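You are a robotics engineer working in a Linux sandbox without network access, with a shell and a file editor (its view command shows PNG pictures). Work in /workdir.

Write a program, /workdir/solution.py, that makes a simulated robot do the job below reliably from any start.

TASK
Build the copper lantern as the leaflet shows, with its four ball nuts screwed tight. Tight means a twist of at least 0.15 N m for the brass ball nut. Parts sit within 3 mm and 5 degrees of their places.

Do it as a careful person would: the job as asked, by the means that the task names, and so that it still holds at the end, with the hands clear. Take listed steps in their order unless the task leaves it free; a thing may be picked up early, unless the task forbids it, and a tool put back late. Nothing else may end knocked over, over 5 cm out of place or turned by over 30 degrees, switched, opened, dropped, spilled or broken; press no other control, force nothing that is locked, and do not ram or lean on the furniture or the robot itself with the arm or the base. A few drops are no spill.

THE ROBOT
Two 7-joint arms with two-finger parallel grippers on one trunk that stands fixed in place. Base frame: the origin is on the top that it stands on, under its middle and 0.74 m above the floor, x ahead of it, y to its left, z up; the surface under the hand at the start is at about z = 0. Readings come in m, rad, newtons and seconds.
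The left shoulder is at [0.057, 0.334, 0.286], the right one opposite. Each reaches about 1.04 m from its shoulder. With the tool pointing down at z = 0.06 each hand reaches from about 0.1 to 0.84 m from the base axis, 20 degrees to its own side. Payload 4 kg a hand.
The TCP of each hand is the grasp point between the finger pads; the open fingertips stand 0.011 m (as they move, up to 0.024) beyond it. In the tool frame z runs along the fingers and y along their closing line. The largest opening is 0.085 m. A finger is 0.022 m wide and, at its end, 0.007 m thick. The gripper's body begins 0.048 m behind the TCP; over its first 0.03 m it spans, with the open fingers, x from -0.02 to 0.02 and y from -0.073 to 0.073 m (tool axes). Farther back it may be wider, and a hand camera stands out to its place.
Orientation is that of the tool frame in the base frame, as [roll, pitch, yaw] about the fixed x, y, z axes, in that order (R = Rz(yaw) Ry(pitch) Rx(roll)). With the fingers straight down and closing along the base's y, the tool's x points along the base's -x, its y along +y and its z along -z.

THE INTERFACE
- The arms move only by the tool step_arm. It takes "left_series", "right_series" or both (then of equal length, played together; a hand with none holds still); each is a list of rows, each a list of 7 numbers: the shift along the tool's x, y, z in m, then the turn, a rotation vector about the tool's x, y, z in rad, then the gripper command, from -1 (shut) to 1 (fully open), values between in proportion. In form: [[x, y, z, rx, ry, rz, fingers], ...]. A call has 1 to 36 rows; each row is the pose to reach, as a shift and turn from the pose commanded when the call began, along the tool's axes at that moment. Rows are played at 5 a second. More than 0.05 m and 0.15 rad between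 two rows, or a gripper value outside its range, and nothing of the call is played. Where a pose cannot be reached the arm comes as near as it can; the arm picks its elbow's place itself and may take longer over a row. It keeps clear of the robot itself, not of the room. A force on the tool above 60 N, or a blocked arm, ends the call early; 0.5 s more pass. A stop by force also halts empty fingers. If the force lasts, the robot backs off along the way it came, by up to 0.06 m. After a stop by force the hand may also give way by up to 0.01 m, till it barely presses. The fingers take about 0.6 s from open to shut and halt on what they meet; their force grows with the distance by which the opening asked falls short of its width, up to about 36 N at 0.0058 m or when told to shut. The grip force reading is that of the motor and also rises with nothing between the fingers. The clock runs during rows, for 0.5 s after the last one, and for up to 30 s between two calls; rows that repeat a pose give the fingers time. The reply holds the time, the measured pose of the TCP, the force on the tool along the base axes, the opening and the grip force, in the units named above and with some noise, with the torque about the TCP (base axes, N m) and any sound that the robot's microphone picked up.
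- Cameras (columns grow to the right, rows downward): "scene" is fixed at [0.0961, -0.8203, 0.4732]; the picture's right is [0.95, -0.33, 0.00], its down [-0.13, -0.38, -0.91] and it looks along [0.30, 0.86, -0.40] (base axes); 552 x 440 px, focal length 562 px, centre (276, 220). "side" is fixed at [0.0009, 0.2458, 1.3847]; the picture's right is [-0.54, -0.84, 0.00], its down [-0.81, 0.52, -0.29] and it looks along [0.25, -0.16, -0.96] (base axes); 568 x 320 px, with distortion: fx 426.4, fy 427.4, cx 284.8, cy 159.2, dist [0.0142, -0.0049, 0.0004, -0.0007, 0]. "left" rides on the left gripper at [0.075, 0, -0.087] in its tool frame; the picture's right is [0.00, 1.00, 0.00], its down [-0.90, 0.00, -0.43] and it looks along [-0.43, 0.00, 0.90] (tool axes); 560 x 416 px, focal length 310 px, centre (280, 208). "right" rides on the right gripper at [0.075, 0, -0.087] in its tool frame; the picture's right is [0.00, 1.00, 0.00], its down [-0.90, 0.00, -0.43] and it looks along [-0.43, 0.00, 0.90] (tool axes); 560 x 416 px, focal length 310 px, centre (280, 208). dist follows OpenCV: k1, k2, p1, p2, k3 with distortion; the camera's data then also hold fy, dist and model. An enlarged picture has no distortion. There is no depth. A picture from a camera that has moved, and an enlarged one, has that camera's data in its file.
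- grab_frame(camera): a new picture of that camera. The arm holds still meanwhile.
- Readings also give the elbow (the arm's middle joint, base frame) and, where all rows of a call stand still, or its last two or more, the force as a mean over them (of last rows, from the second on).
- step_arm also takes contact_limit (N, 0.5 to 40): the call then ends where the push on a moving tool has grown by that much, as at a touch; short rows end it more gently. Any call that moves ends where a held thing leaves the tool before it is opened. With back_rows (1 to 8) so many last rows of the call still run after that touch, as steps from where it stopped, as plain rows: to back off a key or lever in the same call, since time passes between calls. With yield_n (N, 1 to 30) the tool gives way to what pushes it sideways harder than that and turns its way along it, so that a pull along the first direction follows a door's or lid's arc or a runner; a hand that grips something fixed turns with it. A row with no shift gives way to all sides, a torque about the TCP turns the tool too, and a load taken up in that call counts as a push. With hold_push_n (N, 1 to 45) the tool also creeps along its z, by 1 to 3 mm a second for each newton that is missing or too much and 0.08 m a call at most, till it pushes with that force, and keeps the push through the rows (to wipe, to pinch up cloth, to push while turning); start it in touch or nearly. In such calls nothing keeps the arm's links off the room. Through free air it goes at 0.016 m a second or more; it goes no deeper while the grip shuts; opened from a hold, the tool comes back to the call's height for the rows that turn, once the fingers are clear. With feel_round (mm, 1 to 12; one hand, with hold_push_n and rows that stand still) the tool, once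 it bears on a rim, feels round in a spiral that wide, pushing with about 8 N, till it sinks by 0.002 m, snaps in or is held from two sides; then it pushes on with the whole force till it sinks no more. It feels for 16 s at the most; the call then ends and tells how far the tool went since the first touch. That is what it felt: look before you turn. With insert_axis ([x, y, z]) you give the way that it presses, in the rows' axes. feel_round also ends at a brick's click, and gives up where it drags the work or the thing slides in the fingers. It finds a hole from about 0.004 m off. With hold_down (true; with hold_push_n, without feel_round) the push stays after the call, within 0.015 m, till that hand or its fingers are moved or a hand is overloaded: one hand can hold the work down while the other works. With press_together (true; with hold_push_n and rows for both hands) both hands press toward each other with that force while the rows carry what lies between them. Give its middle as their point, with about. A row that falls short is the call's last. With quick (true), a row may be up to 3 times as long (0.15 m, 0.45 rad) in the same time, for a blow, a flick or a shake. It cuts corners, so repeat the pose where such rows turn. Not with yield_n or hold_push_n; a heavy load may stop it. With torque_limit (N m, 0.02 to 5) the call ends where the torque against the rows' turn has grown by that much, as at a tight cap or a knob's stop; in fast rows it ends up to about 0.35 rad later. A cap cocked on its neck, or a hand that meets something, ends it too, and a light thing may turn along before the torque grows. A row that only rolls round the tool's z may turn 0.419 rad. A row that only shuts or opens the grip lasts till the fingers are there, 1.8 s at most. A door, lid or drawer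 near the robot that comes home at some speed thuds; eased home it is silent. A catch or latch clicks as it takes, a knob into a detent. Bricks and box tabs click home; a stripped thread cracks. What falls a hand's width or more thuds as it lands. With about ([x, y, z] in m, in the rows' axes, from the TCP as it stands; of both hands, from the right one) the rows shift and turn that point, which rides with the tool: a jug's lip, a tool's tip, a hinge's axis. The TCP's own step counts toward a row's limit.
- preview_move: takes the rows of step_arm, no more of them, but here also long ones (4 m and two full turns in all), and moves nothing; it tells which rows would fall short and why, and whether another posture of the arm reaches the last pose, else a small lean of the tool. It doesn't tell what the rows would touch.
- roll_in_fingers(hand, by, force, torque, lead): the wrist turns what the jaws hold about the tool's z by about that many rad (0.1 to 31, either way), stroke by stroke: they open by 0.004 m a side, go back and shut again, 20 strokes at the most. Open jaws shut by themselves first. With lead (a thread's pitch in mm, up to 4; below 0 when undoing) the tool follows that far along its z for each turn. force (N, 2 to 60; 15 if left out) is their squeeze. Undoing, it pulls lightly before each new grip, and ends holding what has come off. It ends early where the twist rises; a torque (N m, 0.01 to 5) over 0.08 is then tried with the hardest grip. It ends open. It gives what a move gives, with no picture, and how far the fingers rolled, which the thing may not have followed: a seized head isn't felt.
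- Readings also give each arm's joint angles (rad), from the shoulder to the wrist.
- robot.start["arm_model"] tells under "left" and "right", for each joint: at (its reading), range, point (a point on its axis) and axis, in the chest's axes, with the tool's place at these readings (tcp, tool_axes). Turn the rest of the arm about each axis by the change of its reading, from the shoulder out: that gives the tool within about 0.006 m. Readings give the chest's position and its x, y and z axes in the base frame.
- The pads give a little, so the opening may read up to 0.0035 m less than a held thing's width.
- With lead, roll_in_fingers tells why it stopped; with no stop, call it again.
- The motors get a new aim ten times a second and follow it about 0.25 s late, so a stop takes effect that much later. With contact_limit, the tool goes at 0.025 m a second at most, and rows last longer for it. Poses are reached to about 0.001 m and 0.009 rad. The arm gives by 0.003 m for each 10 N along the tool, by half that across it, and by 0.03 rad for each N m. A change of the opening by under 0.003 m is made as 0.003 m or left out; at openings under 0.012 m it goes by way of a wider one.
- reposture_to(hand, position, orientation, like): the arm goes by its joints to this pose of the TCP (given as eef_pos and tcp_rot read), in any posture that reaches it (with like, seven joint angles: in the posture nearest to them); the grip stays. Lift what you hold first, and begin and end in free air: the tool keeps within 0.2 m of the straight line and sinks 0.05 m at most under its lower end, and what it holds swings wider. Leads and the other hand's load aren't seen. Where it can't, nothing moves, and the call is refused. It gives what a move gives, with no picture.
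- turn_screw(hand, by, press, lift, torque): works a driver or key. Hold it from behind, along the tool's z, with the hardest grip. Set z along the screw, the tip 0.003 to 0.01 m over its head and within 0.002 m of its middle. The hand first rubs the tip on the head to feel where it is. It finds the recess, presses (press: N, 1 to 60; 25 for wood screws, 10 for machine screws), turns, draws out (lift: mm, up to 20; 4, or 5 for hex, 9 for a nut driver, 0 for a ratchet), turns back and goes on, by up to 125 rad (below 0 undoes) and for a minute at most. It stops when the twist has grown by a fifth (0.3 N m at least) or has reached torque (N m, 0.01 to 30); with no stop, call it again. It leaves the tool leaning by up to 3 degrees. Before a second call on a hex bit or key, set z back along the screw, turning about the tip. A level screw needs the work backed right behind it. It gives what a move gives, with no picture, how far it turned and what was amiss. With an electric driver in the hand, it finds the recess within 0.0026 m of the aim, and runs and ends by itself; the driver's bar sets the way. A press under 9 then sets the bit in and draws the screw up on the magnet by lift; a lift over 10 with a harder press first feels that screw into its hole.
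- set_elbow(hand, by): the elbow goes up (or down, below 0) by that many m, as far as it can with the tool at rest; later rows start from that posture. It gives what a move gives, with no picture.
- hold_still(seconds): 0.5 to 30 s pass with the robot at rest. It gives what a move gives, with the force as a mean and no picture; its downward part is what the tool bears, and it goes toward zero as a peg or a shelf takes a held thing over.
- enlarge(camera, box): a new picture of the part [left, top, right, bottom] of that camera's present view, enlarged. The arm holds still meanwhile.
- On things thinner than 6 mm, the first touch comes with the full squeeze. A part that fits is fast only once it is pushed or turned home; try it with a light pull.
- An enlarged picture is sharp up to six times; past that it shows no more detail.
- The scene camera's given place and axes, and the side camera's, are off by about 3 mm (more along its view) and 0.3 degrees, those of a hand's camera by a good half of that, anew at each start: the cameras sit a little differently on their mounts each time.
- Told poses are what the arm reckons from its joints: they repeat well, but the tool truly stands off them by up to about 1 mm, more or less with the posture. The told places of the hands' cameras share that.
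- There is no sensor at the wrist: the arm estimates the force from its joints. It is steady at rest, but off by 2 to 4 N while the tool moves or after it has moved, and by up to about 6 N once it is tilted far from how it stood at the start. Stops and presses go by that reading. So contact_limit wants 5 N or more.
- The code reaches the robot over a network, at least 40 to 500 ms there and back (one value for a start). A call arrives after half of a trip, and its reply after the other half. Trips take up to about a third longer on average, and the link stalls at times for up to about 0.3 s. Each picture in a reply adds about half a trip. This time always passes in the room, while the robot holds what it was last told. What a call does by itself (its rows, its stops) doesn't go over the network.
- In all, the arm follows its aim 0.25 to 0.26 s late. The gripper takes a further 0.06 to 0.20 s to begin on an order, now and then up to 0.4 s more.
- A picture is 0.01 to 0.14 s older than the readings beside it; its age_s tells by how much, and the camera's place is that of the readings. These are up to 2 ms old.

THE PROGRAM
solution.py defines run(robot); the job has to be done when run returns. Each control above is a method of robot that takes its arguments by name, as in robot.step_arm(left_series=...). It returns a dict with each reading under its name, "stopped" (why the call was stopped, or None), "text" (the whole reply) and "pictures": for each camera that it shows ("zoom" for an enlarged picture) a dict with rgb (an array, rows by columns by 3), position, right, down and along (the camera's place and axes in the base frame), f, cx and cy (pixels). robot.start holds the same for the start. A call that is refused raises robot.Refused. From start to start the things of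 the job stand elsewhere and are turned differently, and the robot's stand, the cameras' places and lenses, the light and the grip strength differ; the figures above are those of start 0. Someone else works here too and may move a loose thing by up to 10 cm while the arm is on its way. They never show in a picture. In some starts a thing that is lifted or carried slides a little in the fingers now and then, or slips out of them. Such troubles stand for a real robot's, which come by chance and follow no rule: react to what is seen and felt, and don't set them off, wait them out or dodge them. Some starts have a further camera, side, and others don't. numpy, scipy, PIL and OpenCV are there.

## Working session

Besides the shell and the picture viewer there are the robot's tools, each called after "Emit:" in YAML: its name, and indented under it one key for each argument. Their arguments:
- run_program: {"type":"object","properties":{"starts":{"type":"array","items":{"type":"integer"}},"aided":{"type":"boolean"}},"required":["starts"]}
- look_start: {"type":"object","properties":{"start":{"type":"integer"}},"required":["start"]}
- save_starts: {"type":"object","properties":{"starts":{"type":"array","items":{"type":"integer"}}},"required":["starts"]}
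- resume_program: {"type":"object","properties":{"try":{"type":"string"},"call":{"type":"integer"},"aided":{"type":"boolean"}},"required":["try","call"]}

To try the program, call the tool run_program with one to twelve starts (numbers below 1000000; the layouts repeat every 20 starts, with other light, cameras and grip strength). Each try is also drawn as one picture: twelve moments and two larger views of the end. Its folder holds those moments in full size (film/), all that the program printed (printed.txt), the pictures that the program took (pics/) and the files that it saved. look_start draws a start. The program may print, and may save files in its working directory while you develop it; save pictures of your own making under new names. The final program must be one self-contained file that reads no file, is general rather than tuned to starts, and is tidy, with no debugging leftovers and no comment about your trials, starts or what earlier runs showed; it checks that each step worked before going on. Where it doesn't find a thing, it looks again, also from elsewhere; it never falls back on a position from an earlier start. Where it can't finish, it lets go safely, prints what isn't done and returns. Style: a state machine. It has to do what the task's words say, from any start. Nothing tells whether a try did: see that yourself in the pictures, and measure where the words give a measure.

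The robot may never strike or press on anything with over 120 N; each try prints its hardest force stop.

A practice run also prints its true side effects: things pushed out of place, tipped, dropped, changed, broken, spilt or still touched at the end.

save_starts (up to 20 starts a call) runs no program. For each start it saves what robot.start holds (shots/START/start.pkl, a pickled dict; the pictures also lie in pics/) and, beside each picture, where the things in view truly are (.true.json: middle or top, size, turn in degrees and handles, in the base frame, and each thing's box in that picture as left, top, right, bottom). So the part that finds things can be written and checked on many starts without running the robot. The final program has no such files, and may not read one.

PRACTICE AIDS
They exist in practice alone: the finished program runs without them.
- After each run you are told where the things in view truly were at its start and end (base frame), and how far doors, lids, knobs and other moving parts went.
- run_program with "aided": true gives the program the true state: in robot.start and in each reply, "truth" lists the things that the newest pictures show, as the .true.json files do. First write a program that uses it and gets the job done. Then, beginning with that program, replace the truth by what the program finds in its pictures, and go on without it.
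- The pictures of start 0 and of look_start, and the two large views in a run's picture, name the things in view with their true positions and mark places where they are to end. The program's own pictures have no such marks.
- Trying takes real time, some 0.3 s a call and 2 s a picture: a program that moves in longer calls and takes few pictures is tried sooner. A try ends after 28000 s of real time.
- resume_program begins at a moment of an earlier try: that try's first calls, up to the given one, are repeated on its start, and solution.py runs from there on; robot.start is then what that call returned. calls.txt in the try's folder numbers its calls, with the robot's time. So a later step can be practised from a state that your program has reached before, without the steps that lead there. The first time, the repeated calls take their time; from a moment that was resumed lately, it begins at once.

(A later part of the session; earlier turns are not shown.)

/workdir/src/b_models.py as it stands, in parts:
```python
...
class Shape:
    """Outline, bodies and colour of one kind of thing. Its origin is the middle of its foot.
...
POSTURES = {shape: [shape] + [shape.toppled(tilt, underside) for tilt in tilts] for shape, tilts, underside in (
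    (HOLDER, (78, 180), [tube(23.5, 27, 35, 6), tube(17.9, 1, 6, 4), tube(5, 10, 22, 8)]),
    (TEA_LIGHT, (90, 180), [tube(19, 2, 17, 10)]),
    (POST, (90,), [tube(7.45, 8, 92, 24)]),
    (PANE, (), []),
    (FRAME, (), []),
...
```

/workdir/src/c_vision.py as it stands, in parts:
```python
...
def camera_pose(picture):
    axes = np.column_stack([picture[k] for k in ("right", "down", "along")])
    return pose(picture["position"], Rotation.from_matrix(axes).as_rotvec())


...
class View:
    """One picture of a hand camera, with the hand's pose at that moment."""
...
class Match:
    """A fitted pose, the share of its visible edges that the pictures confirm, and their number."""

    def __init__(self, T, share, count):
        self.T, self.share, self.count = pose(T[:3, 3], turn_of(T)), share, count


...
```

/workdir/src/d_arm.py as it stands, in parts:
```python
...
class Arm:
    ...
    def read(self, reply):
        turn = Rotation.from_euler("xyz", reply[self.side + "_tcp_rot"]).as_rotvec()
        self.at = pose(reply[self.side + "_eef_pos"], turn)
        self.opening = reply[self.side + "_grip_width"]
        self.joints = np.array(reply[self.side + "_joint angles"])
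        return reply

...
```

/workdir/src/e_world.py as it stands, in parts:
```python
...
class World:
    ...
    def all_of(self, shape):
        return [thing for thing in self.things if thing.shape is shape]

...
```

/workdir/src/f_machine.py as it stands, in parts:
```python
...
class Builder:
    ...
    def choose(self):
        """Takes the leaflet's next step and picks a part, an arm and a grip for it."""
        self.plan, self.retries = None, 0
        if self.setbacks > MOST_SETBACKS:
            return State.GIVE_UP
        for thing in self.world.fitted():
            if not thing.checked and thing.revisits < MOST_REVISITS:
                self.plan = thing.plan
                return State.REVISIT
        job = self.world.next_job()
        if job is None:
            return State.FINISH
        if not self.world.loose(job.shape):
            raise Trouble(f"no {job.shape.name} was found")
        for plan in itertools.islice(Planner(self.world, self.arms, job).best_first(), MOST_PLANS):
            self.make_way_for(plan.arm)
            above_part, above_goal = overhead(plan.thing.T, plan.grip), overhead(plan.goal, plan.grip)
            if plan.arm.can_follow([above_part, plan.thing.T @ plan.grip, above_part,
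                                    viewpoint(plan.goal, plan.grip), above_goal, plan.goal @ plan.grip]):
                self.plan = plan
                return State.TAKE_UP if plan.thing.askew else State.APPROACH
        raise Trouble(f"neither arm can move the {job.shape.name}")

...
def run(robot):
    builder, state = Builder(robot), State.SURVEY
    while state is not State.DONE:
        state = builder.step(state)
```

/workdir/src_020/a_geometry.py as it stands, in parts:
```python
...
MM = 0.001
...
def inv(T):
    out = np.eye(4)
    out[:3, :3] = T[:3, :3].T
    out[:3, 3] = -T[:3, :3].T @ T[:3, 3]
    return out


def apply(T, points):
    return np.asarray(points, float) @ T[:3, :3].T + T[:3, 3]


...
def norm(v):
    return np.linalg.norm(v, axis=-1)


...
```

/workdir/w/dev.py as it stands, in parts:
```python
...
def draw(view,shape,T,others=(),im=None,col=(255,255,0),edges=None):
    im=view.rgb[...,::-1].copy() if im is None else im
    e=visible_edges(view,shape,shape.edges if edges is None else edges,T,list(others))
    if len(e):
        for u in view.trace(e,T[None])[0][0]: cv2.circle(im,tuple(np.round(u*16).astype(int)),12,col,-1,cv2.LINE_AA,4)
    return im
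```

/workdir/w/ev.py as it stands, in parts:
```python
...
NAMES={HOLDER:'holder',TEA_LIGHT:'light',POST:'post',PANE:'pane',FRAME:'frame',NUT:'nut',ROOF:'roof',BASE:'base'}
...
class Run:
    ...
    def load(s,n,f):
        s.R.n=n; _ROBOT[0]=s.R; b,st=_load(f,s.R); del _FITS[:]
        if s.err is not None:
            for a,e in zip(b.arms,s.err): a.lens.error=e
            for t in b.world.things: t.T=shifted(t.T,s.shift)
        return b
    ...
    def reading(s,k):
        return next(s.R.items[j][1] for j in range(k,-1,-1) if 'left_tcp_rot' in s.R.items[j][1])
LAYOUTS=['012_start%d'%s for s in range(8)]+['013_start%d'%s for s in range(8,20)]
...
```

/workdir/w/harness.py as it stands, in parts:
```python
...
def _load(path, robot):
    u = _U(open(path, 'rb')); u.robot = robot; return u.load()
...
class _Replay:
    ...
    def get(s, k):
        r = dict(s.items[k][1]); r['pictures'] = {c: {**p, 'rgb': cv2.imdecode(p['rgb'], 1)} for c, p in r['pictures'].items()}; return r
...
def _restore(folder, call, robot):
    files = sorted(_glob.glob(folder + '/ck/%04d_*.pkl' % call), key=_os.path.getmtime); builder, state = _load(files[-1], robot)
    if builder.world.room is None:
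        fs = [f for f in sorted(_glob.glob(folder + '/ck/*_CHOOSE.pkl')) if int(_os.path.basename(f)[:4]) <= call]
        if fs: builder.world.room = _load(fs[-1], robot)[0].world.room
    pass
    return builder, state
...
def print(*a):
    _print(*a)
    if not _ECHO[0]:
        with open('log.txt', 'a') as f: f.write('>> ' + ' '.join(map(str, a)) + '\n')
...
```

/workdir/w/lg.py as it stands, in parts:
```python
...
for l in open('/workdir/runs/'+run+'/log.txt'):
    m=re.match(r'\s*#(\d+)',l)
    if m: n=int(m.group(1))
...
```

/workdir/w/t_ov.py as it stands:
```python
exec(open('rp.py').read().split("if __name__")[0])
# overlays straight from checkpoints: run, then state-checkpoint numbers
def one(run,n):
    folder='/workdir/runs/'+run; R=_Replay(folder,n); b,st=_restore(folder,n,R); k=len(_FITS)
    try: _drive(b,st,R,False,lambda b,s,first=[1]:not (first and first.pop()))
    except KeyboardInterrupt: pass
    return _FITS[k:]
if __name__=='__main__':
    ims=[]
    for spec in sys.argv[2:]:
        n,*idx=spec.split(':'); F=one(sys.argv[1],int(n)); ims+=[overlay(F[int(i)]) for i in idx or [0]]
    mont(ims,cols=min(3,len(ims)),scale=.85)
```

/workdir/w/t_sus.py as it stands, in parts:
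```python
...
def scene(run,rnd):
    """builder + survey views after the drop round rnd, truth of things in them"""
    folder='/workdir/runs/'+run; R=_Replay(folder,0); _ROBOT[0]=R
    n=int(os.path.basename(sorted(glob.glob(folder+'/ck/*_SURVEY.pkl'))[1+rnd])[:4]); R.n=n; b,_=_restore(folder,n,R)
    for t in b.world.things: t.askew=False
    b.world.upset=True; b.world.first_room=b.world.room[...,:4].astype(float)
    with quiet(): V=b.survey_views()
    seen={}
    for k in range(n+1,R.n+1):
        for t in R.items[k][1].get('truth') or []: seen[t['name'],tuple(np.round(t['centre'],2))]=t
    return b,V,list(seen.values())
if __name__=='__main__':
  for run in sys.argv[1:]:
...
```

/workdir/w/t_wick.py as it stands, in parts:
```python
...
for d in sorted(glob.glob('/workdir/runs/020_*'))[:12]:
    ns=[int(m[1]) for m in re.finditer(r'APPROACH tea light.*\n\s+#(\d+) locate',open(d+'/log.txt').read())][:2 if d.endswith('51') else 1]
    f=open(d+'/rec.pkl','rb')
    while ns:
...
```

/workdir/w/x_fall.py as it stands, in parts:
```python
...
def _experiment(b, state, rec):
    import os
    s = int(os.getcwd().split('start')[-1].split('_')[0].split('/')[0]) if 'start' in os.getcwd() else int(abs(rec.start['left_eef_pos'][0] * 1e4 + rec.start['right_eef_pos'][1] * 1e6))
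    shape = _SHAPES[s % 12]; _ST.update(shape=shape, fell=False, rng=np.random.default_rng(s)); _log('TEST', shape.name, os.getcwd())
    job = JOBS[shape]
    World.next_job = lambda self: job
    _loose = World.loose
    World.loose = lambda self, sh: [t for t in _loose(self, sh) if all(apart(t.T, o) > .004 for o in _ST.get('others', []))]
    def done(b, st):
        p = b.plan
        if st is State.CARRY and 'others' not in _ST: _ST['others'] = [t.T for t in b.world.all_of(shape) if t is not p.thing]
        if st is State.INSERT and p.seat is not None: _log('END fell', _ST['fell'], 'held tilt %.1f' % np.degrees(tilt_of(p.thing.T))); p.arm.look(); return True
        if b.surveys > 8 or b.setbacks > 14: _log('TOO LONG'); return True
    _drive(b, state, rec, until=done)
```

```bash
cd /workdir/w; cat > ex.py <<'EOF'
"""ex.py runs: examinations and takes against the truth"""
import sys,re,pickle,numpy as np,glob
for d in sum((sorted(glob.glob('/workdir/runs/'+a+'*')) for a in sys.argv[1:]),[]):
    tr={}; f=open(d+'/rec.pkl','rb')
    try:
        while True:
            k,name,r=pickle.load(f)
            if r.get('truth') and r['pictures']: tr[k]=r['truth']
    except EOFError: pass
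    out=[]; n=0; miss=0
    for l in open(d+'/log.txt'):
        m=re.match(r'\s*#(\d+)',l)
        if m: n=int(m[1])
        m=re.match(r'\s+examined (.*) \[(.*)\] share (\S+) \[(.*)\] (\S+)',l)
        if m:
            c=np.array(m[4].split(),float); ts=[t for k in range(n-8,n+1) for t in tr.get(k,[]) if t['name'].endswith(m[1].split()[-1])]
            t=min(ts,key=lambda t:np.linalg.norm(np.array(t['centre'])*1e3-c),default=None); e=np.array(t['centre'])*1e3-c if t else np.ones(3)*99
            if np.linalg.norm(e)<45: out.append('#%d %s t%s(true %d) e%s'%(n,m[3],m[5][:-2],t['tilt'],np.round(e).astype(int)))
            else: out.append('x'+m[3].split('/')[0][1:])
        elif re.match(r'\s+take|END|TOO|Trace|\w+Error',l): out.append(re.sub(r'\s+',' ',re.sub(r'\.\d\d\b','',l)).strip()[:70])
        elif l.startswith('>>'): out.append('<'+('D' if 'FORCED' in l else 'none' if 'was found' in l else l[3:60].strip())+'>')
    print(d[-11:],' '.join(out)[:900])
EOF
python3 ex.py 022; tail -3 ../runs/022_start79/log.txt | cut -c1-200; tail -3 ../runs/022_start79/printed.txt; free -m
```

```text
022_start72 <D> #94 0.93/511 t1(true 0) e[0 1 1] <none> #127 0.97/498 t1(true 0) e[0 1 1] <none> #156 0.90/498 t1(true 0) e[0 1 1] <none> x.63 <CHOOSE: neither arm can move the ball nut> #217 0.99/180 t1(true 0) e[0 1 2] <none> x.25 x.26 x.64 <CHOOSE: neither arm can move the ball nut> #297 0.91/540 t0(true 0) e[0 1 2] <none> #328 0.75/528 t1(true 0) e[0 1 1] TOO LONG
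022_start73 <D> <D> <D> x.35 x.21 x.35 <none> x.22 x.24 x.43 <none> x.66 <CHOOSE: neither arm can move the post> x.38 x.27 x.46 <none> x.33 x.76 <CHOOSE: neither arm can move the post> x.21 x.41 x.36 TOO LONG
022_start74 <D> #93 0.98/157 t1(true 0) e[1 0 2] <none> #124 0.98/357 t1(true 0) e[0 0 2] <none> #153 0.98/213 t1(true 0) e[0 0 2] <none> #183 0.71/721 t135(true 135) e[0 1 0] take left cost 48.8 leans 15 46 tilts 135 104 [512 104 15] #229 1.00/154 t2(true 0) e[0 0 2] <none> #258 0.94/413 t0(true 0) e[0 0 1] <none> #287 0.65/710 t90(true 90) e[1 0 1] take left cost 13.2 leans -22 53 tilts 90 14 [ 398 -117 1] <TAKE_UP: the hand met something on its way to the ball nu> x.31 #330 0.78/373 t1(true 0) e[0 0 2] TOO LONG
022_start75 <D> #90 0.96/523 t0(true 0) e[ 0 -1  0] <D> x.24 #148 0.81/794 t78(true 78) e[0 0 0] take left cost 1.4 leans -22 41 tilts 78 14 [ 496 -393 4] #191 0.93/516 t0(true 0) e[0 0 0] END fell True held tilt 0.2
022_start76 <D> x.81 <D> #136 0.92/488 t0(true 0) e[0 0 1] <none> x.92 <D> x.79 END fell False held tilt 0.2
022_start77 <D> <D> x.25 #138 0.43/706 t90(true 90) e[ 8  5 -2] x.30 <none> #181 0.63/790 t90(true 90) e[7 0 0] take right cost 6.3 leans -8 82 tilts 90 0 [360. 420. 0.] <SET_UP: right arm: stopped in row 6 (right hand): the arm> <SET_UP: right arm: stopped in row 8 (right hand): the arm> <SET_UP: right arm: stopped in row 1 (right hand): the arm> <SET_UP: right arm: stopped in row 2 (right hand): the arm> <SET_UP: right arm: stopped in row 1 (right hand): the arm> <SET_UP: right arm: stopped in row 1 (right hand): the arm> <SET_UP: right arm: stopped in row 1 (right hand): the arm> <SET_UP: right arm: the arm fell short> <SET_UP: right arm: stopped in row 8 (right hand): the arm> <SET_UP: right arm: stopped in row 1 (right hand): the arm>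 <SET_UP: right arm: stopped in row 1 (right hand): the arm> <SET_UP: right arm: the arm fell short> TOO LONG
022_start78 <D> #88 0.87/1105 t1(true 1) e[0 0 0] <D> #136 0.84/1116 t7(true 8) e[-1  0  0] take right cost 3.0 leans -3 -10 tilts 7 0 [397 -18 125] END fell True held tilt 0.2
022_start79 <D>
022_start80 <D> #93 0.75/722 t135(true 135) e[1 0 1] take right cost 6.1 leans -0 31 tilts 135 104 [492 -44 15] #141 0.57/705 t92(true 90) e[1 1 1] take right cost 21.1 leans 8 8 tilts 92 92 [195.3 171 13] #195 0.64/716 t93(true 90) e[0 2 1] take right cost 11.6 leans -15 64 tilts 93 14 [461 -82 1] #240 0.86/608 t0(true 0) e[0 0 2] END fell True held tilt 0.2
022_start81 <GRASP: the tea light is not where it was> <D> #146 0.99/433 t0(true 0) e[0 0 1] <D> #194 0.43/385 t171(true 137) e[1 0 3] x.30 x.39 <none> #243 0.45/406 t165(true 137) e[0 1 1] x.27 x.30 <none> x.37 x.40 x.28 <none> x.35 x.25 x.34 <none> #392 0.41/383 t161(true 137) e[0 1 2] x.17 x.29 <none> x.37 x.25 x.33 TOO LONG
022_start82 <D> x.37 x.44 x.24 <none> x.47 #147 0.32/638 t87(true 108) e[  0 -15   1] x.42 <none> x.41 x.37 x.43 <none> #233 0.54/784 t85(true 108) e[ 0  0 -2] x.45 x.21 <none> #280 0.59/77 t3(true 0) e[0 0 1] #289 0.40/141 t2(true 0) e[1 0 5] x.44 <none> x.19 x.20 x.47 <none> x.33 x.40 #395 0.20/740 t88(true 0) e[ 9  3 30] <none> #426 0.81/6 t0(true 0) e[-1 -1  4] x.20 x.48 TOO LONG
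022_start83 <D> x.48 x.21 x.35 <none> x.28 x.27 x.40 <none> x.27 x.28 x.27 <none> x.28 x.33 x.28 <none> x.22 x.30 x.30 <none> x.29 x.26 #362 0.73/794 t78(true 78) e[1 0 0] <CHOOSE: neither arm can move the candle holder> x.67 <CHOOSE: neither arm can move the candle holder> x.28 x.36 x.25 TOO LONG
  #79 fit post 0.73/462 d [-0.24 -0.13 -0.15] [-0.13  0.68  0.  ]
  #79 fit post 0.72/462 d [-0.52  0.09 -0.01] [-0.25  0.03 -0.  ]
  #79 fit post 0.74/382 d [ 0.7   0.38 -0.1 ] [ 0.4   0.81 -0.  ]
CARRY: FORCED drop
               total        used        free      shared  buff/cache   available
Mem:            3984         378        2790          13        1064        3605
Swap:              0           0           0
```

```bash
cd /workdir/w; cat > cases.py <<'EOF'
exec(open('ev.py').read())
import re
BYNAME={s.name:s for s in NAMES}
def view_at(R,b,k):
    r=R.get(k); p=r['pictures']['zoom']; rd=next(R.items[j][1] for j in range(k,-1,-1) if 'left_tcp_rot' in R.items[j][1])
    arm=min(b.arms,key=lambda a:norm(np.array(rd[a.side+'_eef_pos'])-p['position'])); arm.read(rd)
    return View(p,arm.lens,arm.at,max(arm.opening,7*MM))
def cases(pat):
    """yields dicts: one for each search, with its examinations"""
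    for d in sorted(glob.glob('/workdir/runs/'+pat+'*')):
        R=_Replay(d,0); _ROBOT[0]=R; n=0; cur=None; cks=sorted(glob.glob(d+'/ck/*_CHOOSE.pkl'))
        enl=[k for k in sorted(R.items) if R.items[k][0]=='enlarge']
        for l in open(d+'/log.txt'):
            m=re.match(r'\s*#(\d+)',l)
            if m: n=int(m[1])
            if re.match(r'#\d+ t=\d+ SURVEY',l): cur=dict(run=d[-11:],n=n,R=R,ex=[],ks=[k for k in enl if k>n][:9])
            m=re.match(r'\s+examined (.*) \[(.*)\] share (\S+) \[(.*)\] (\S+)( yaw \S+)?',l)
            if m: cur['shape']=BYNAME[m[1]]; cur['ex'].append(dict(n=n,guess=np.array(m[2].split(),float)*MM,share=m[3],mid=np.array(m[4].split(),float)*MM,ks=[k for k in enl if k<=n][-4:]))
            if re.match(r'#\d+ t=\d+ CHOOSE',l) and cur and cur['ex']:
                b,_=_load([f for f in cks if int(os.path.basename(f)[:4])==n][0],R); W=b.world; W.room=W.room.astype(float); e=cur['ex'][-1]; cur['found']=None
                t=W.things[-1]
                if t.shape is cur['shape'] and norm(apply(t.T,t.shape.middle)-e['mid'])<1e-4: cur['found']=W.things.pop()
                seen={}
                for k in range(cur['n']+1,n+1):
                    for t in R.items[k][1].get('truth') or []:
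                        if t['name'].endswith(NAMES[cur['shape']]): seen[tuple(np.round(t['centre'],2))]=t
                cur['lost']=[t for t in seen.values() if all(norm(np.array(t['centre'][:2])-o.T[:2,3])>.006 for o in W.all_of(cur['shape']))]
                cur['b']=b; yield cur; cur=None
def tile(view,shape,T,others,text,size=230):
    im=draw(view,shape,T,others) if T is not None else view.rgb[...,::-1].copy(); im=cv2.resize(im[:,72:488],(size,size),interpolation=cv2.INTER_AREA); cv2.putText(im,text,(2,12),0,.42,(0,255,255),1); return im
def sheet(ims,cols,out='b.png'):
    while len(ims)%cols: ims.append(ims[0]*0)
    cv2.imwrite(out,np.vstack([np.hstack(ims[i:i+cols]) for i in range(0,len(ims),cols)]))
if __name__=='__main__':
    ims=[]
    for spec in sys.argv[1:]:
        run,*ns=spec.split(':')
        for c in cases(run):
            for e in c['ex']:
                if str(e['n']) in ns or 'x' in ns and float(e['share'][:4])>.55:
                    sh=c['shape']; T=c['found'].T if c['found'] and e is c['ex'][-1] else None
                    big=Shape('x',[POSTURES[sh][-1].edges if len(POSTURES[sh])>1 else sh.edges],[],POSTURES[sh][-1].solids)
                    for k in e['ks'][::2]: ims.append(tile(view_at(c['R'],c['b'],k),big,None if T is None else T@inv(POSTURES[sh][-1].part),[],'%s#%d %s'%(run[-2:],e['n'],e['share']),300))
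    sheet(ims,4)
EOF
grep -h examined ../runs/022_start7[236]/log.txt ../runs/022_start83/log.txt | awk '{print}' | grep -E 'share 0\.[6-9]' | cut -c3-130; python3 cases.py 022_start74:287:183 022_start77:181 022_start82:233 022_start73:x 022_start81:194 022_start83:362
```

```text
examined ball nut [ 178.01 -123.4    -0.06] share 0.93/511 [ 172.06 -125.55   10.8 ] 1.0
examined ball nut [ 235.87 -229.04   -0.18] share 0.97/498 [ 231.71 -227.52   10.91] 1.0
examined ball nut [ 236.56 -225.11    0.01] share 0.90/498 [ 231.67 -227.54   10.62] 1.0
examined ball nut [340.98 -33.24   0.05] share 0.63/729 [340.83 -33.39  12.81] 93.0
examined ball nut [ 233.16 -227.74    0.04] share 0.99/180 [ 232.19 -227.81    9.76] 1.0
examined ball nut [340.78 -32.39  -0.1 ] share 0.64/720 [340.81 -32.84  12.3 ] 91.0
examined ball nut [ 232.89 -227.93   -0.67] share 0.91/540 [ 232.36 -227.72    9.56] 0.0
examined ball nut [ 234.73 -227.55   -0.28] share 0.75/528 [ 232.07 -228.23   10.95] 1.0
examined post [230.75 306.74  10.01] share 0.66/259 [227.06 307.35   4.46] 91.0
examined post [294.16  68.75  25.01] share 0.76/102 [292.37  69.23  15.21] 86.0
examined ball nut [151.82 143.78  -0.09] share 0.81/608 [153.15 143.95   9.95] 0.0
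examined ball nut [526.87 260.34  -0.06] share 0.92/488 [526.99 260.59  10.78] 0.0
examined ball nut [193.72  54.92  -0.21] share 0.92/608 [194.33  55.27  11.24] 0.0
examined ball nut [245.     9.75  -0.22] share 0.79/578 [245.77   9.81  10.51] 0.0
examined candle holder [ 362.2  -508.19   -0.08] share 0.73/794 [ 361.   -508.93   20.88] 78.0
examined candle holder [ 260.75 -216.86   25.9 ] share 0.67/228 [ 260.96 -220.78   12.89] 172.0
```

View /workdir/w/b.png

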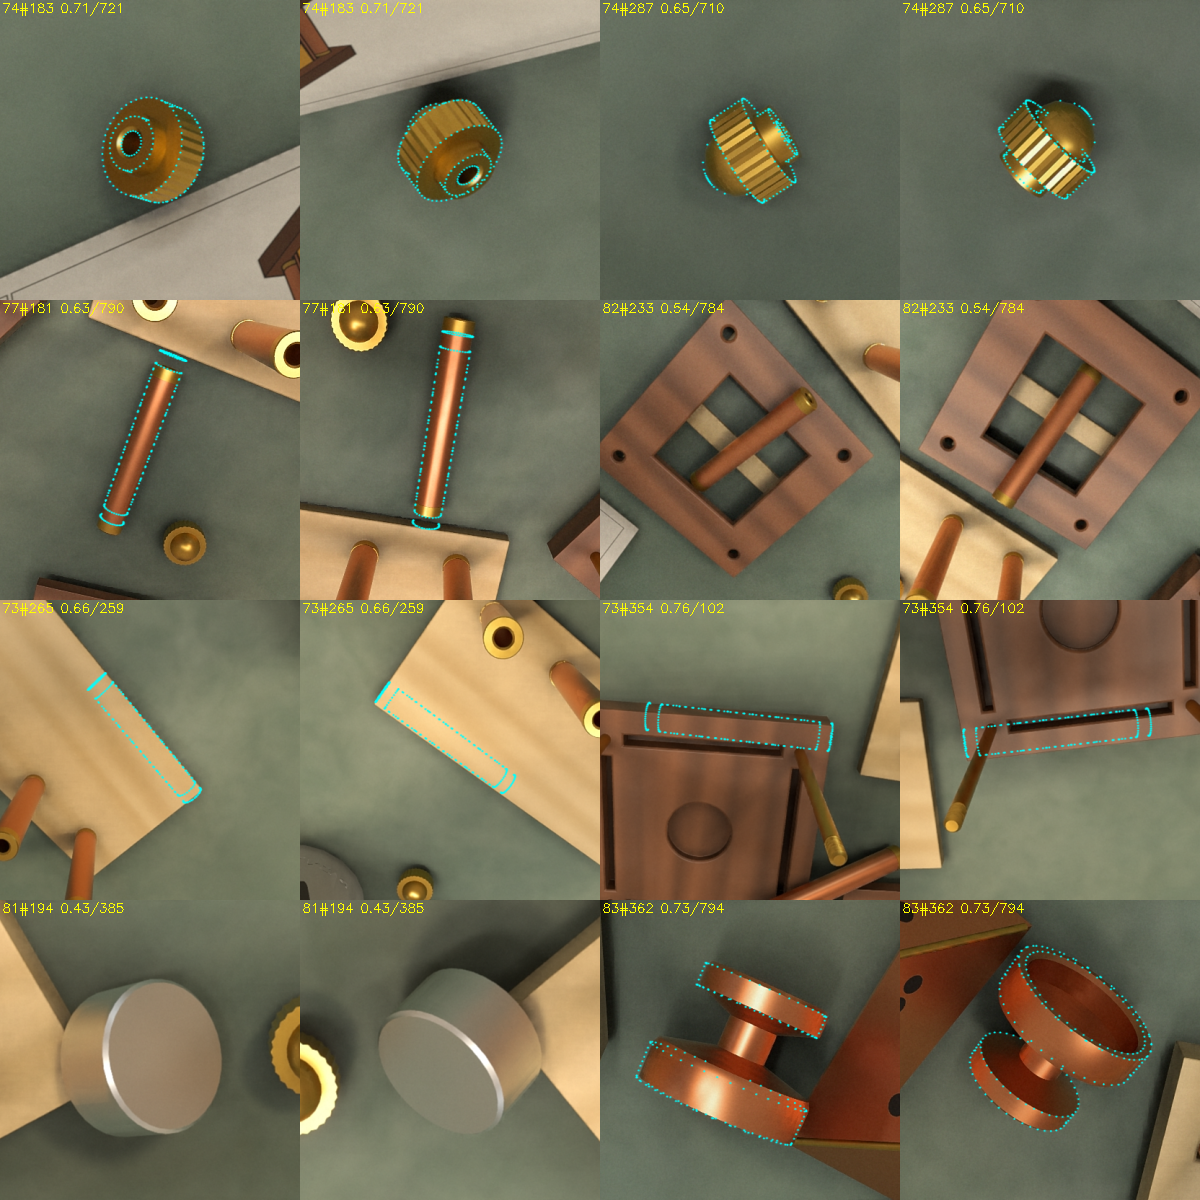

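```bash
cd /workdir; wc -l src/*; cat src/a_geometry.py src/b_models.py
```

```text
   92 src/a_geometry.py
  238 src/b_models.py
  362 src/c_vision.py
  231 src/d_arm.py
  454 src/e_world.py
  527 src/f_machine.py
 1904 total
"""Builds the copper lantern with two arms, guided by the hand cameras."""
import contextlib
import enum
import functools
import itertools

import cv2
import numpy as np
from scipy import ndimage
from scipy.optimize import least_squares
from scipy.spatial import ConvexHull
from scipy.spatial.transform import Rotation

MM = 0.001
UP = np.array([0.0, 0.0, 1.0])
QUARTERS = [k * np.pi / 2 for k in range(4)]


class Trouble(Exception):
    """A step did not work out; the state machine decides how to go on."""


# ---------------------------------------------------------------- poses (4 x 4)

def pose(position=(0, 0, 0), turn=(0, 0, 0)):
    T = np.eye(4)
    T[:3, :3] = Rotation.from_rotvec(np.array(turn, float)).as_matrix()
    T[:3, 3] = position
    return T


def upright(x=0.0, y=0.0, z=0.0, yaw=0.0):
    return pose((x, y, z), (0, 0, yaw))


def inv(T):
    out = np.eye(4)
    out[:3, :3] = T[:3, :3].T
    out[:3, 3] = -T[:3, :3].T @ T[:3, 3]
    return out


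def apply(T, points):
    return np.asarray(points, float) @ T[:3, :3].T + T[:3, 3]


def shifted(T, by):
    out = T.copy()
    out[:3, 3] += by
    return out


def raised(T, by):
    return shifted(T, UP * by)


def turn_of(T):
    return Rotation.from_matrix(T[:3, :3]).as_rotvec()


def yaw_of(T):
    return np.arctan2(T[1, 0] - T[0, 1], T[0, 0] + T[1, 1])


def level(T):
    return upright(*T[:3, 3], yaw_of(T))


def grounded(T):
    return upright(*T[:2, 3], 0, yaw_of(T))


def tilt_of(T):
    return np.arccos(np.clip(T[2, 2], -1, 1))


def wrap(angle, period=2 * np.pi):
    return (angle + period / 2) % period - period / 2


def norm(v):
    return np.linalg.norm(v, axis=-1)


def unit(v):
    return v / np.maximum(norm(v), 1e-12)[..., None]


def apart(A, B):
    """Level distance between two poses."""
    return norm(A[:2, 3] - B[:2, 3])


# ---------------------------------------------------------------- models (drawn in mm)

class Solid:
    """A convex body, for clearances and for what hides what."""

    def __init__(self, corners):
        self.corners = np.array(corners, float) * MM
        hull = ConvexHull(self.corners)
        planes = np.unique(hull.equations.round(6), axis=0)
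        self.normals, self.offsets = planes[:, :3], planes[:, 3]
        self.triangles = self.corners[hull.simplices]

    def gap(self, points):
        """Distance of points from the body (never too large), below 0 inside."""
        return (points @ self.normals.T + self.offsets).max(axis=-1)

    def hides(self, eye, points, grown):
        """Which points the body, grown by a margin, hides from the eye."""
        start = self.normals @ eye + self.offsets - grown
        slope = (points - eye) @ self.normals.T
        cross = -start / np.where(np.abs(slope) < 1e-9, 1e-9, slope)
        enter = np.where(slope < -1e-9, cross, 0).max(axis=1)
        leave = np.where(slope < -1e-9, 1, cross).min(axis=1)
        return enter < np.minimum(leave, 1)

    def skin(self, spacing):
        points = []
        for a, b, c in self.triangles:
            n = int(max(norm(b - a), norm(c - a), norm(c - b)) / spacing) + 1
            i, j = np.triu_indices(n + 1)
            points.append(a + np.outer(i / n, b - a) + np.outer((j - i) / n, c - a))
        points = np.vstack(points)
        return points[np.unique((points / spacing).round(), axis=0, return_index=True)[1]]


def block(half_x, half_y, low, high, at=(0, 0)):
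    return Solid([(at[0] + x, at[1] + y, z)
                  for x in (-half_x, half_x) for y in (-half_y, half_y) for z in (low, high)])


def drum(radius, low, high, at=(0, 0), top_at=None):
    angles = np.arange(16) * np.pi / 8
    return Solid([(x + radius * np.cos(a), y + radius * np.sin(a), z)
                  for a in angles for z, (x, y) in ((low, at), (high, top_at or at))])


# An edge is a row per sample: point, tangent and, for the outline of a round body, its radius.

def line(a, b, count, radius=0.0):
    a, b = np.array(a, float), np.array(b, float)
    points = a + np.outer((np.arange(count) + 0.5) / count, b - a)
    return np.c_[points * MM, np.tile(unit(b - a), (count, 1)), np.full(count, radius * MM)]


def ring(radius, z, count, at=(0, 0)):
    a = (np.arange(count) + 0.5) * 2 * np.pi / count
    points = np.c_[at[0] + radius * np.cos(a), at[1] + radius * np.sin(a), np.full(count, z)]
    return np.c_[points * MM, -np.sin(a), np.cos(a), np.zeros((count, 2))]


def rectangle(half_x, half_y, z, counts, at=(0, 0)):
    x, y = at
    return np.vstack(
        [line((x - half_x, y + s * half_y, z), (x + half_x, y + s * half_y, z), counts[0]) for s in (-1, 1)]
        + [line((x + s * half_x, y - half_y, z), (x + s * half_x, y + half_y, z), counts[1]) for s in (-1, 1)])


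def tube(radius, low, high, count, at=(0, 0)):
    return np.vstack([line((*at, low), (*at, high), count, s * radius) for s in (-1, 1)])


def dome(radius, z, count):
    edge = ring(0, z, count)
    edge[:, 6] = radius * MM
    return edge


def placed(edge, T):
    return np.c_[apply(T, edge[:, :3]), edge[:, 3:6] @ T[:3, :3].T, edge[:, 6]]


def round_spots(radius, z, count=4):
    return ring(radius, z, count)[:, :3]


class Shape:
    """Outline, bodies and colour of one kind of thing. Its origin is the middle of its foot.

    `bold` edges show from afar and `fine` ones only from near by. `period` is the turn about z
    after which it looks the same (0 if round). `spots` are points that show its `colour`.
    """

    def __init__(self, name, bold, fine, solids, period=0.0, colour=None, spots=None, stored_at=0):
        self.name, self.solids, self.period = name, solids, period
        self.bold, self.edges = np.vstack(bold), np.vstack(bold + fine)
        self.colour, self.spots = colour, spots
        self.stored_at = stored_at * MM
        self.corners = np.vstack([s.corners for s in solids])
        self.radius = norm(self.corners[:, :2]).max()
        self.height = self.corners[:, 2].max()
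        self.middle = UP * self.height / 2
        self.part = np.eye(4)

    def toppled(self, tilt, underside):
        """The shape that it has lying on its side or head; `part` is then the thing's own pose in it."""
        T = pose(turn=(0, np.radians(tilt), 0)) @ pose(-self.middle)
        T = raised(T, -apply(T, self.corners)[:, 2].min())
        edges = placed(np.vstack([self.edges] + underside), T)
        solids = [Solid(apply(T, solid.corners) / MM) for solid in self.solids]
        hidden = np.any([solid.hides(UP, edges[:, :3] + np.abs(edges[:, 6:]) * UP, -0.4 * MM) for solid in solids], 0)
        period = 0 if tilt == 180 else np.pi if self is POST else 2 * np.pi
        lying = Shape(self.name, [edges[~hidden][::4]], [], solids, period, self.colour,
                      round_spots(2.5, 0, 3) + apply(T, self.middle))
        lying.edges, lying.part = edges, T
        return lying


RODS = [(52, 52), (-52, 52), (-52, -52), (52, -52)]

BASE = Shape(
    "lantern base",
    [rectangle(68, 68, 25, (10, 10)), ring(19.5, 25, 12)]
    + [rectangle(43.1, 3.5, 25, (6, 1), (0, s)) for s in (-52, 52)]
    + [rectangle(3.5, 43.1, 25, (1, 6), (s, 0)) for s in (-52, 52)],
    [rectangle(68, 68, 25, (16, 16)), rectangle(68, 68, 0, (8, 8)), ring(19.5, 25, 28)]
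    + [rectangle(43.1, 3.5, 25, (8, 2), (0, s)) for s in (-52, 52)]
    + [rectangle(3.5, 43.1, 25, (2, 8), (s, 0)) for s in (-52, 52)]
    + [edge for at in RODS for edge in (tube(2.8, 32, 132, 12, at), tube(3, 135.5, 143, 5, at), ring(2, 145, 12, at))],
    [block(68, 68, 0, 25)] + [drum(3, 25, 145, at) for at in RODS],
    np.pi / 2, "walnut", np.vstack([round_spots(26, 25), round_spots(42, 25, 6)]))

ROD_TIP = Shape("rod tip", [ring(2, 145, 24), tube(3, 136.5, 143, 8)], [], [drum(3, 130, 144)])

HOLDER = Shape(
    "candle holder",
    [ring(23.5, 36, 32)],
    [ring(23.5, 36, 28), ring(21.1, 36, 48), ring(23.5, 26, 40), ring(17.9, 6.8, 40), ring(17.9, 0.6, 40)],
    [drum(23.5, 26, 36), drum(17.9, 0, 7), drum(6, 7, 26)],
    0, "copper", round_spots(15, 33, 6))

TEA_LIGHT = Shape(
    "tea light",
    [ring(19.1, 18.4, 32)], [ring(19.1, 18.4, 48), ring(19, 0, 40), tube(19, 3, 16, 4)], [drum(19, 0, 18.5)],
    0, "white", round_spots(12, 19, 6))

POST = Shape(
    "post",
    [ring(7.45, 100, 12), ring(4.3, 100, 8), tube(7.45, 10, 90, 6)],
    [ring(7.45, 100, 32), ring(4.3, 100, 20), tube(7.45, 8, 92, 18), ring(7.45, 93.3, 24),
     ring(7.45, 7, 32), ring(7.45, 0, 40)],
    [drum(7.4, 0, 100)],
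    0, "metal", np.array([(0, 0, z * MM) for z in (30, 50, 70, 85)]), stored_at=10)

PANE = Shape(
    "pane",
    [rectangle(41.45, 2.2, 110, (10, 1))]
    + [line((x, y, 20), (x, y, 106), 3) for x in (-41.8, 41.8) for y in (-2.4, 2.4)],
    [rectangle(41.45, 2.2, 110, (12, 0))]
    + [line((s * x, -1.2, z), (s * x, 1.2, z), 12) for s in (-1, 1) for x, z in ((41.45, 110), (41.8, 0.4))]
    + [line((x, -1.4, 105), (x, 1.4, 105), 4) for x in (-41.8, 41.8)]
    + [line((x, y, 3), (x, y, 104), 12) for x in (-41.8, 41.8) for y in (-2.4, 2.4)],
    [block(41.8, 2.4, 0, 110)],
    np.pi, "metal", np.array([(0, 0, z * MM) for z in (40, 60, 80, 100)]), stored_at=6)

FRAME = Shape(
    "top frame",
    [rectangle(65.9, 65.9, 10, (10, 10)), rectangle(37, 37, 10, (6, 6))] + [ring(4.9, 10, 4, at) for at in RODS],
    [rectangle(65.9, 65.9, 10, (22, 22)), rectangle(37, 37, 10, (14, 14)), rectangle(66, 66, 0, (10, 10))]
    + [ring(4.9, 10, 12, at) for at in RODS],
    [block(66, 15, 0, 10, (0, s)) for s in (-51, 51)] + [block(15, 66, 0, 10, (s, 0)) for s in (-51, 51)],
    np.pi / 2, "walnut", round_spots(58, 10, 8), stored_at=12)

NUT = Shape(
    "ball nut",
    [ring(12.9, 14.4, 24)], [ring(12.9, 14.4, 56), ring(12.9, 4.3, 48), dome(9, 14.7, 32), ring(9.1, 14.4, 24)],
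    [drum(12.7, 4.3, 14.4), drum(7, 0, 20)],
    0, "brass", np.vstack([round_spots(5, 20, 3), round_spots(9.5, 14, 5)]), stored_at=10)

VENTS = [placed(ring(3.05, 0, 6), upright(yaw=a) @ pose((21.95 * MM, y * MM, 29.8 * MM), (0, 0.905, 0)))
         for a in QUARTERS for y in (-8, 0, 8)]

ROOF = Shape(
    "roof",
    [rectangle(39.15, 39.15, 8, (8, 8)), ring(6, 73, 6)]
    + [line((x, y, 8), (x / 5, y / 5, 48), 3) for x in (-39, 39) for y in (-39, 39)],
    [rectangle(39.15, 39.15, 8, (18, 18)), ring(6, 73, 24), ring(9, 70, 20), ring(9, 58, 20), tube(9, 59, 68, 4)]
    + VENTS,
    [Solid([(x, y, z) for x in (-39, 39) for y in (-39, 39) for z in (4, 8)] + [(0, 0, 57.5)]),
     drum(9, 58, 70), drum(6, 70, 73)],
    np.pi / 2, "copper", round_spots(30, 18, 8))

# How each part may come to rest after a fall, with the edges that show then.
POSTURES = {shape: [shape] + [shape.toppled(tilt, underside) for tilt in tilts] for shape, tilts, underside in (
    (HOLDER, (78, 180), [tube(23.5, 27, 35, 6), tube(17.9, 1, 6, 4), tube(5, 10, 22, 8)]),
    (TEA_LIGHT, (90, 180), [tube(19, 2, 17, 10)]),
    (POST, (90,), [tube(7.45, 8, 92, 24)]),
    (PANE, (), []),
    (FRAME, (), []),
    (NUT, (90, 135, 150, 180), [ring(7, 0, 32), ring(3.2, 0, 24), tube(7, 0.5, 3.8, 4), tube(12.9, 5, 14, 8)]),
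    (ROOF, (115,), [rectangle(39.15, 39.15, 4, (14, 14))]))}

POST_RACK = Shape("post rack", [rectangle(52, 104.5, 10, (10, 18))], [],
                  [block(52, 104.5, 0, 10)] + [drum(3, 10, 40, (-32, y)) for y in (-78, -26, 26, 78)], 2 * np.pi)
PANE_RACK = Shape("pane rack", [rectangle(55, 100, 19, (10, 18))], [], [block(55, 100, 0, 19)], np.pi)
FRAME_REST = Shape("frame rest", [rectangle(8, 36, 12, (1, 14))], [],
                   [block(8, 60, 0, 12)] + [block(60, 8, 0, 12, (0, y)) for y in (-51, 51)], np.pi)

# The robot's own stand: two arm pedestals with their shoulders, and the camera mast.
STAND = ([drum(49, 0, 220, (60, y)) for y in (-330, 330)] + [drum(62, 220, 340, (60, y)) for y in (-330, 330)]
         + [drum(59, 0, 85), block(98, 34, 83, 108, (-17, 0)), drum(23, 100, 800, (2, 0), (-180, 0))])


def fingertip_reach(opening):
    """How far the fingertips stand beyond the TCP; the fingers swing forward as they shut."""
    return np.sqrt(0.057 ** 2 - (opening / 2 - 0.006) ** 2) - 0.033


def finger_solids(opening):
    half, tip = opening / 2 / MM, fingertip_reach(opening) / MM
    elbow = 63 + 10 * half / 42.5
    pad = [(half, tip), (half + 7.5, tip), (half + 14, tip - 7), (half + 14, tip - 38), (half, tip - 38)]
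    link = [(half, tip - 37), (half + 20, tip - 35), (half + 31, tip - 44), (elbow, -62), (elbow, -86), (4, -86)]
    return [Solid([(x, side * y, z) for x in (-width, width) for y, z in outline])
            for side in (-1, 1) for width, outline in ((11, pad), (20, link))]


HAND_BODY = [block(20, 42, -100, -48), drum(39, -180, -96), block(12, 16, -121, -79, (-43, 0)),
             block(18, 14, -119, -79, (83, 0)), block(17, 7, -128, -97, (52, 0)),
             block(25, 47, -168, -135, (59, 0)), drum(47, -360, -180)]


@functools.cache
def hand_skin(opening_mm):
    """Points all over the hand and wrist, in the tool frame."""
    return np.vstack([s.skin(0.005) for s in finger_solids(opening_mm * MM)]
                     + [s.skin(0.009) for s in HAND_BODY[:-1]] + [HAND_BODY[-1].skin(0.02)])
```

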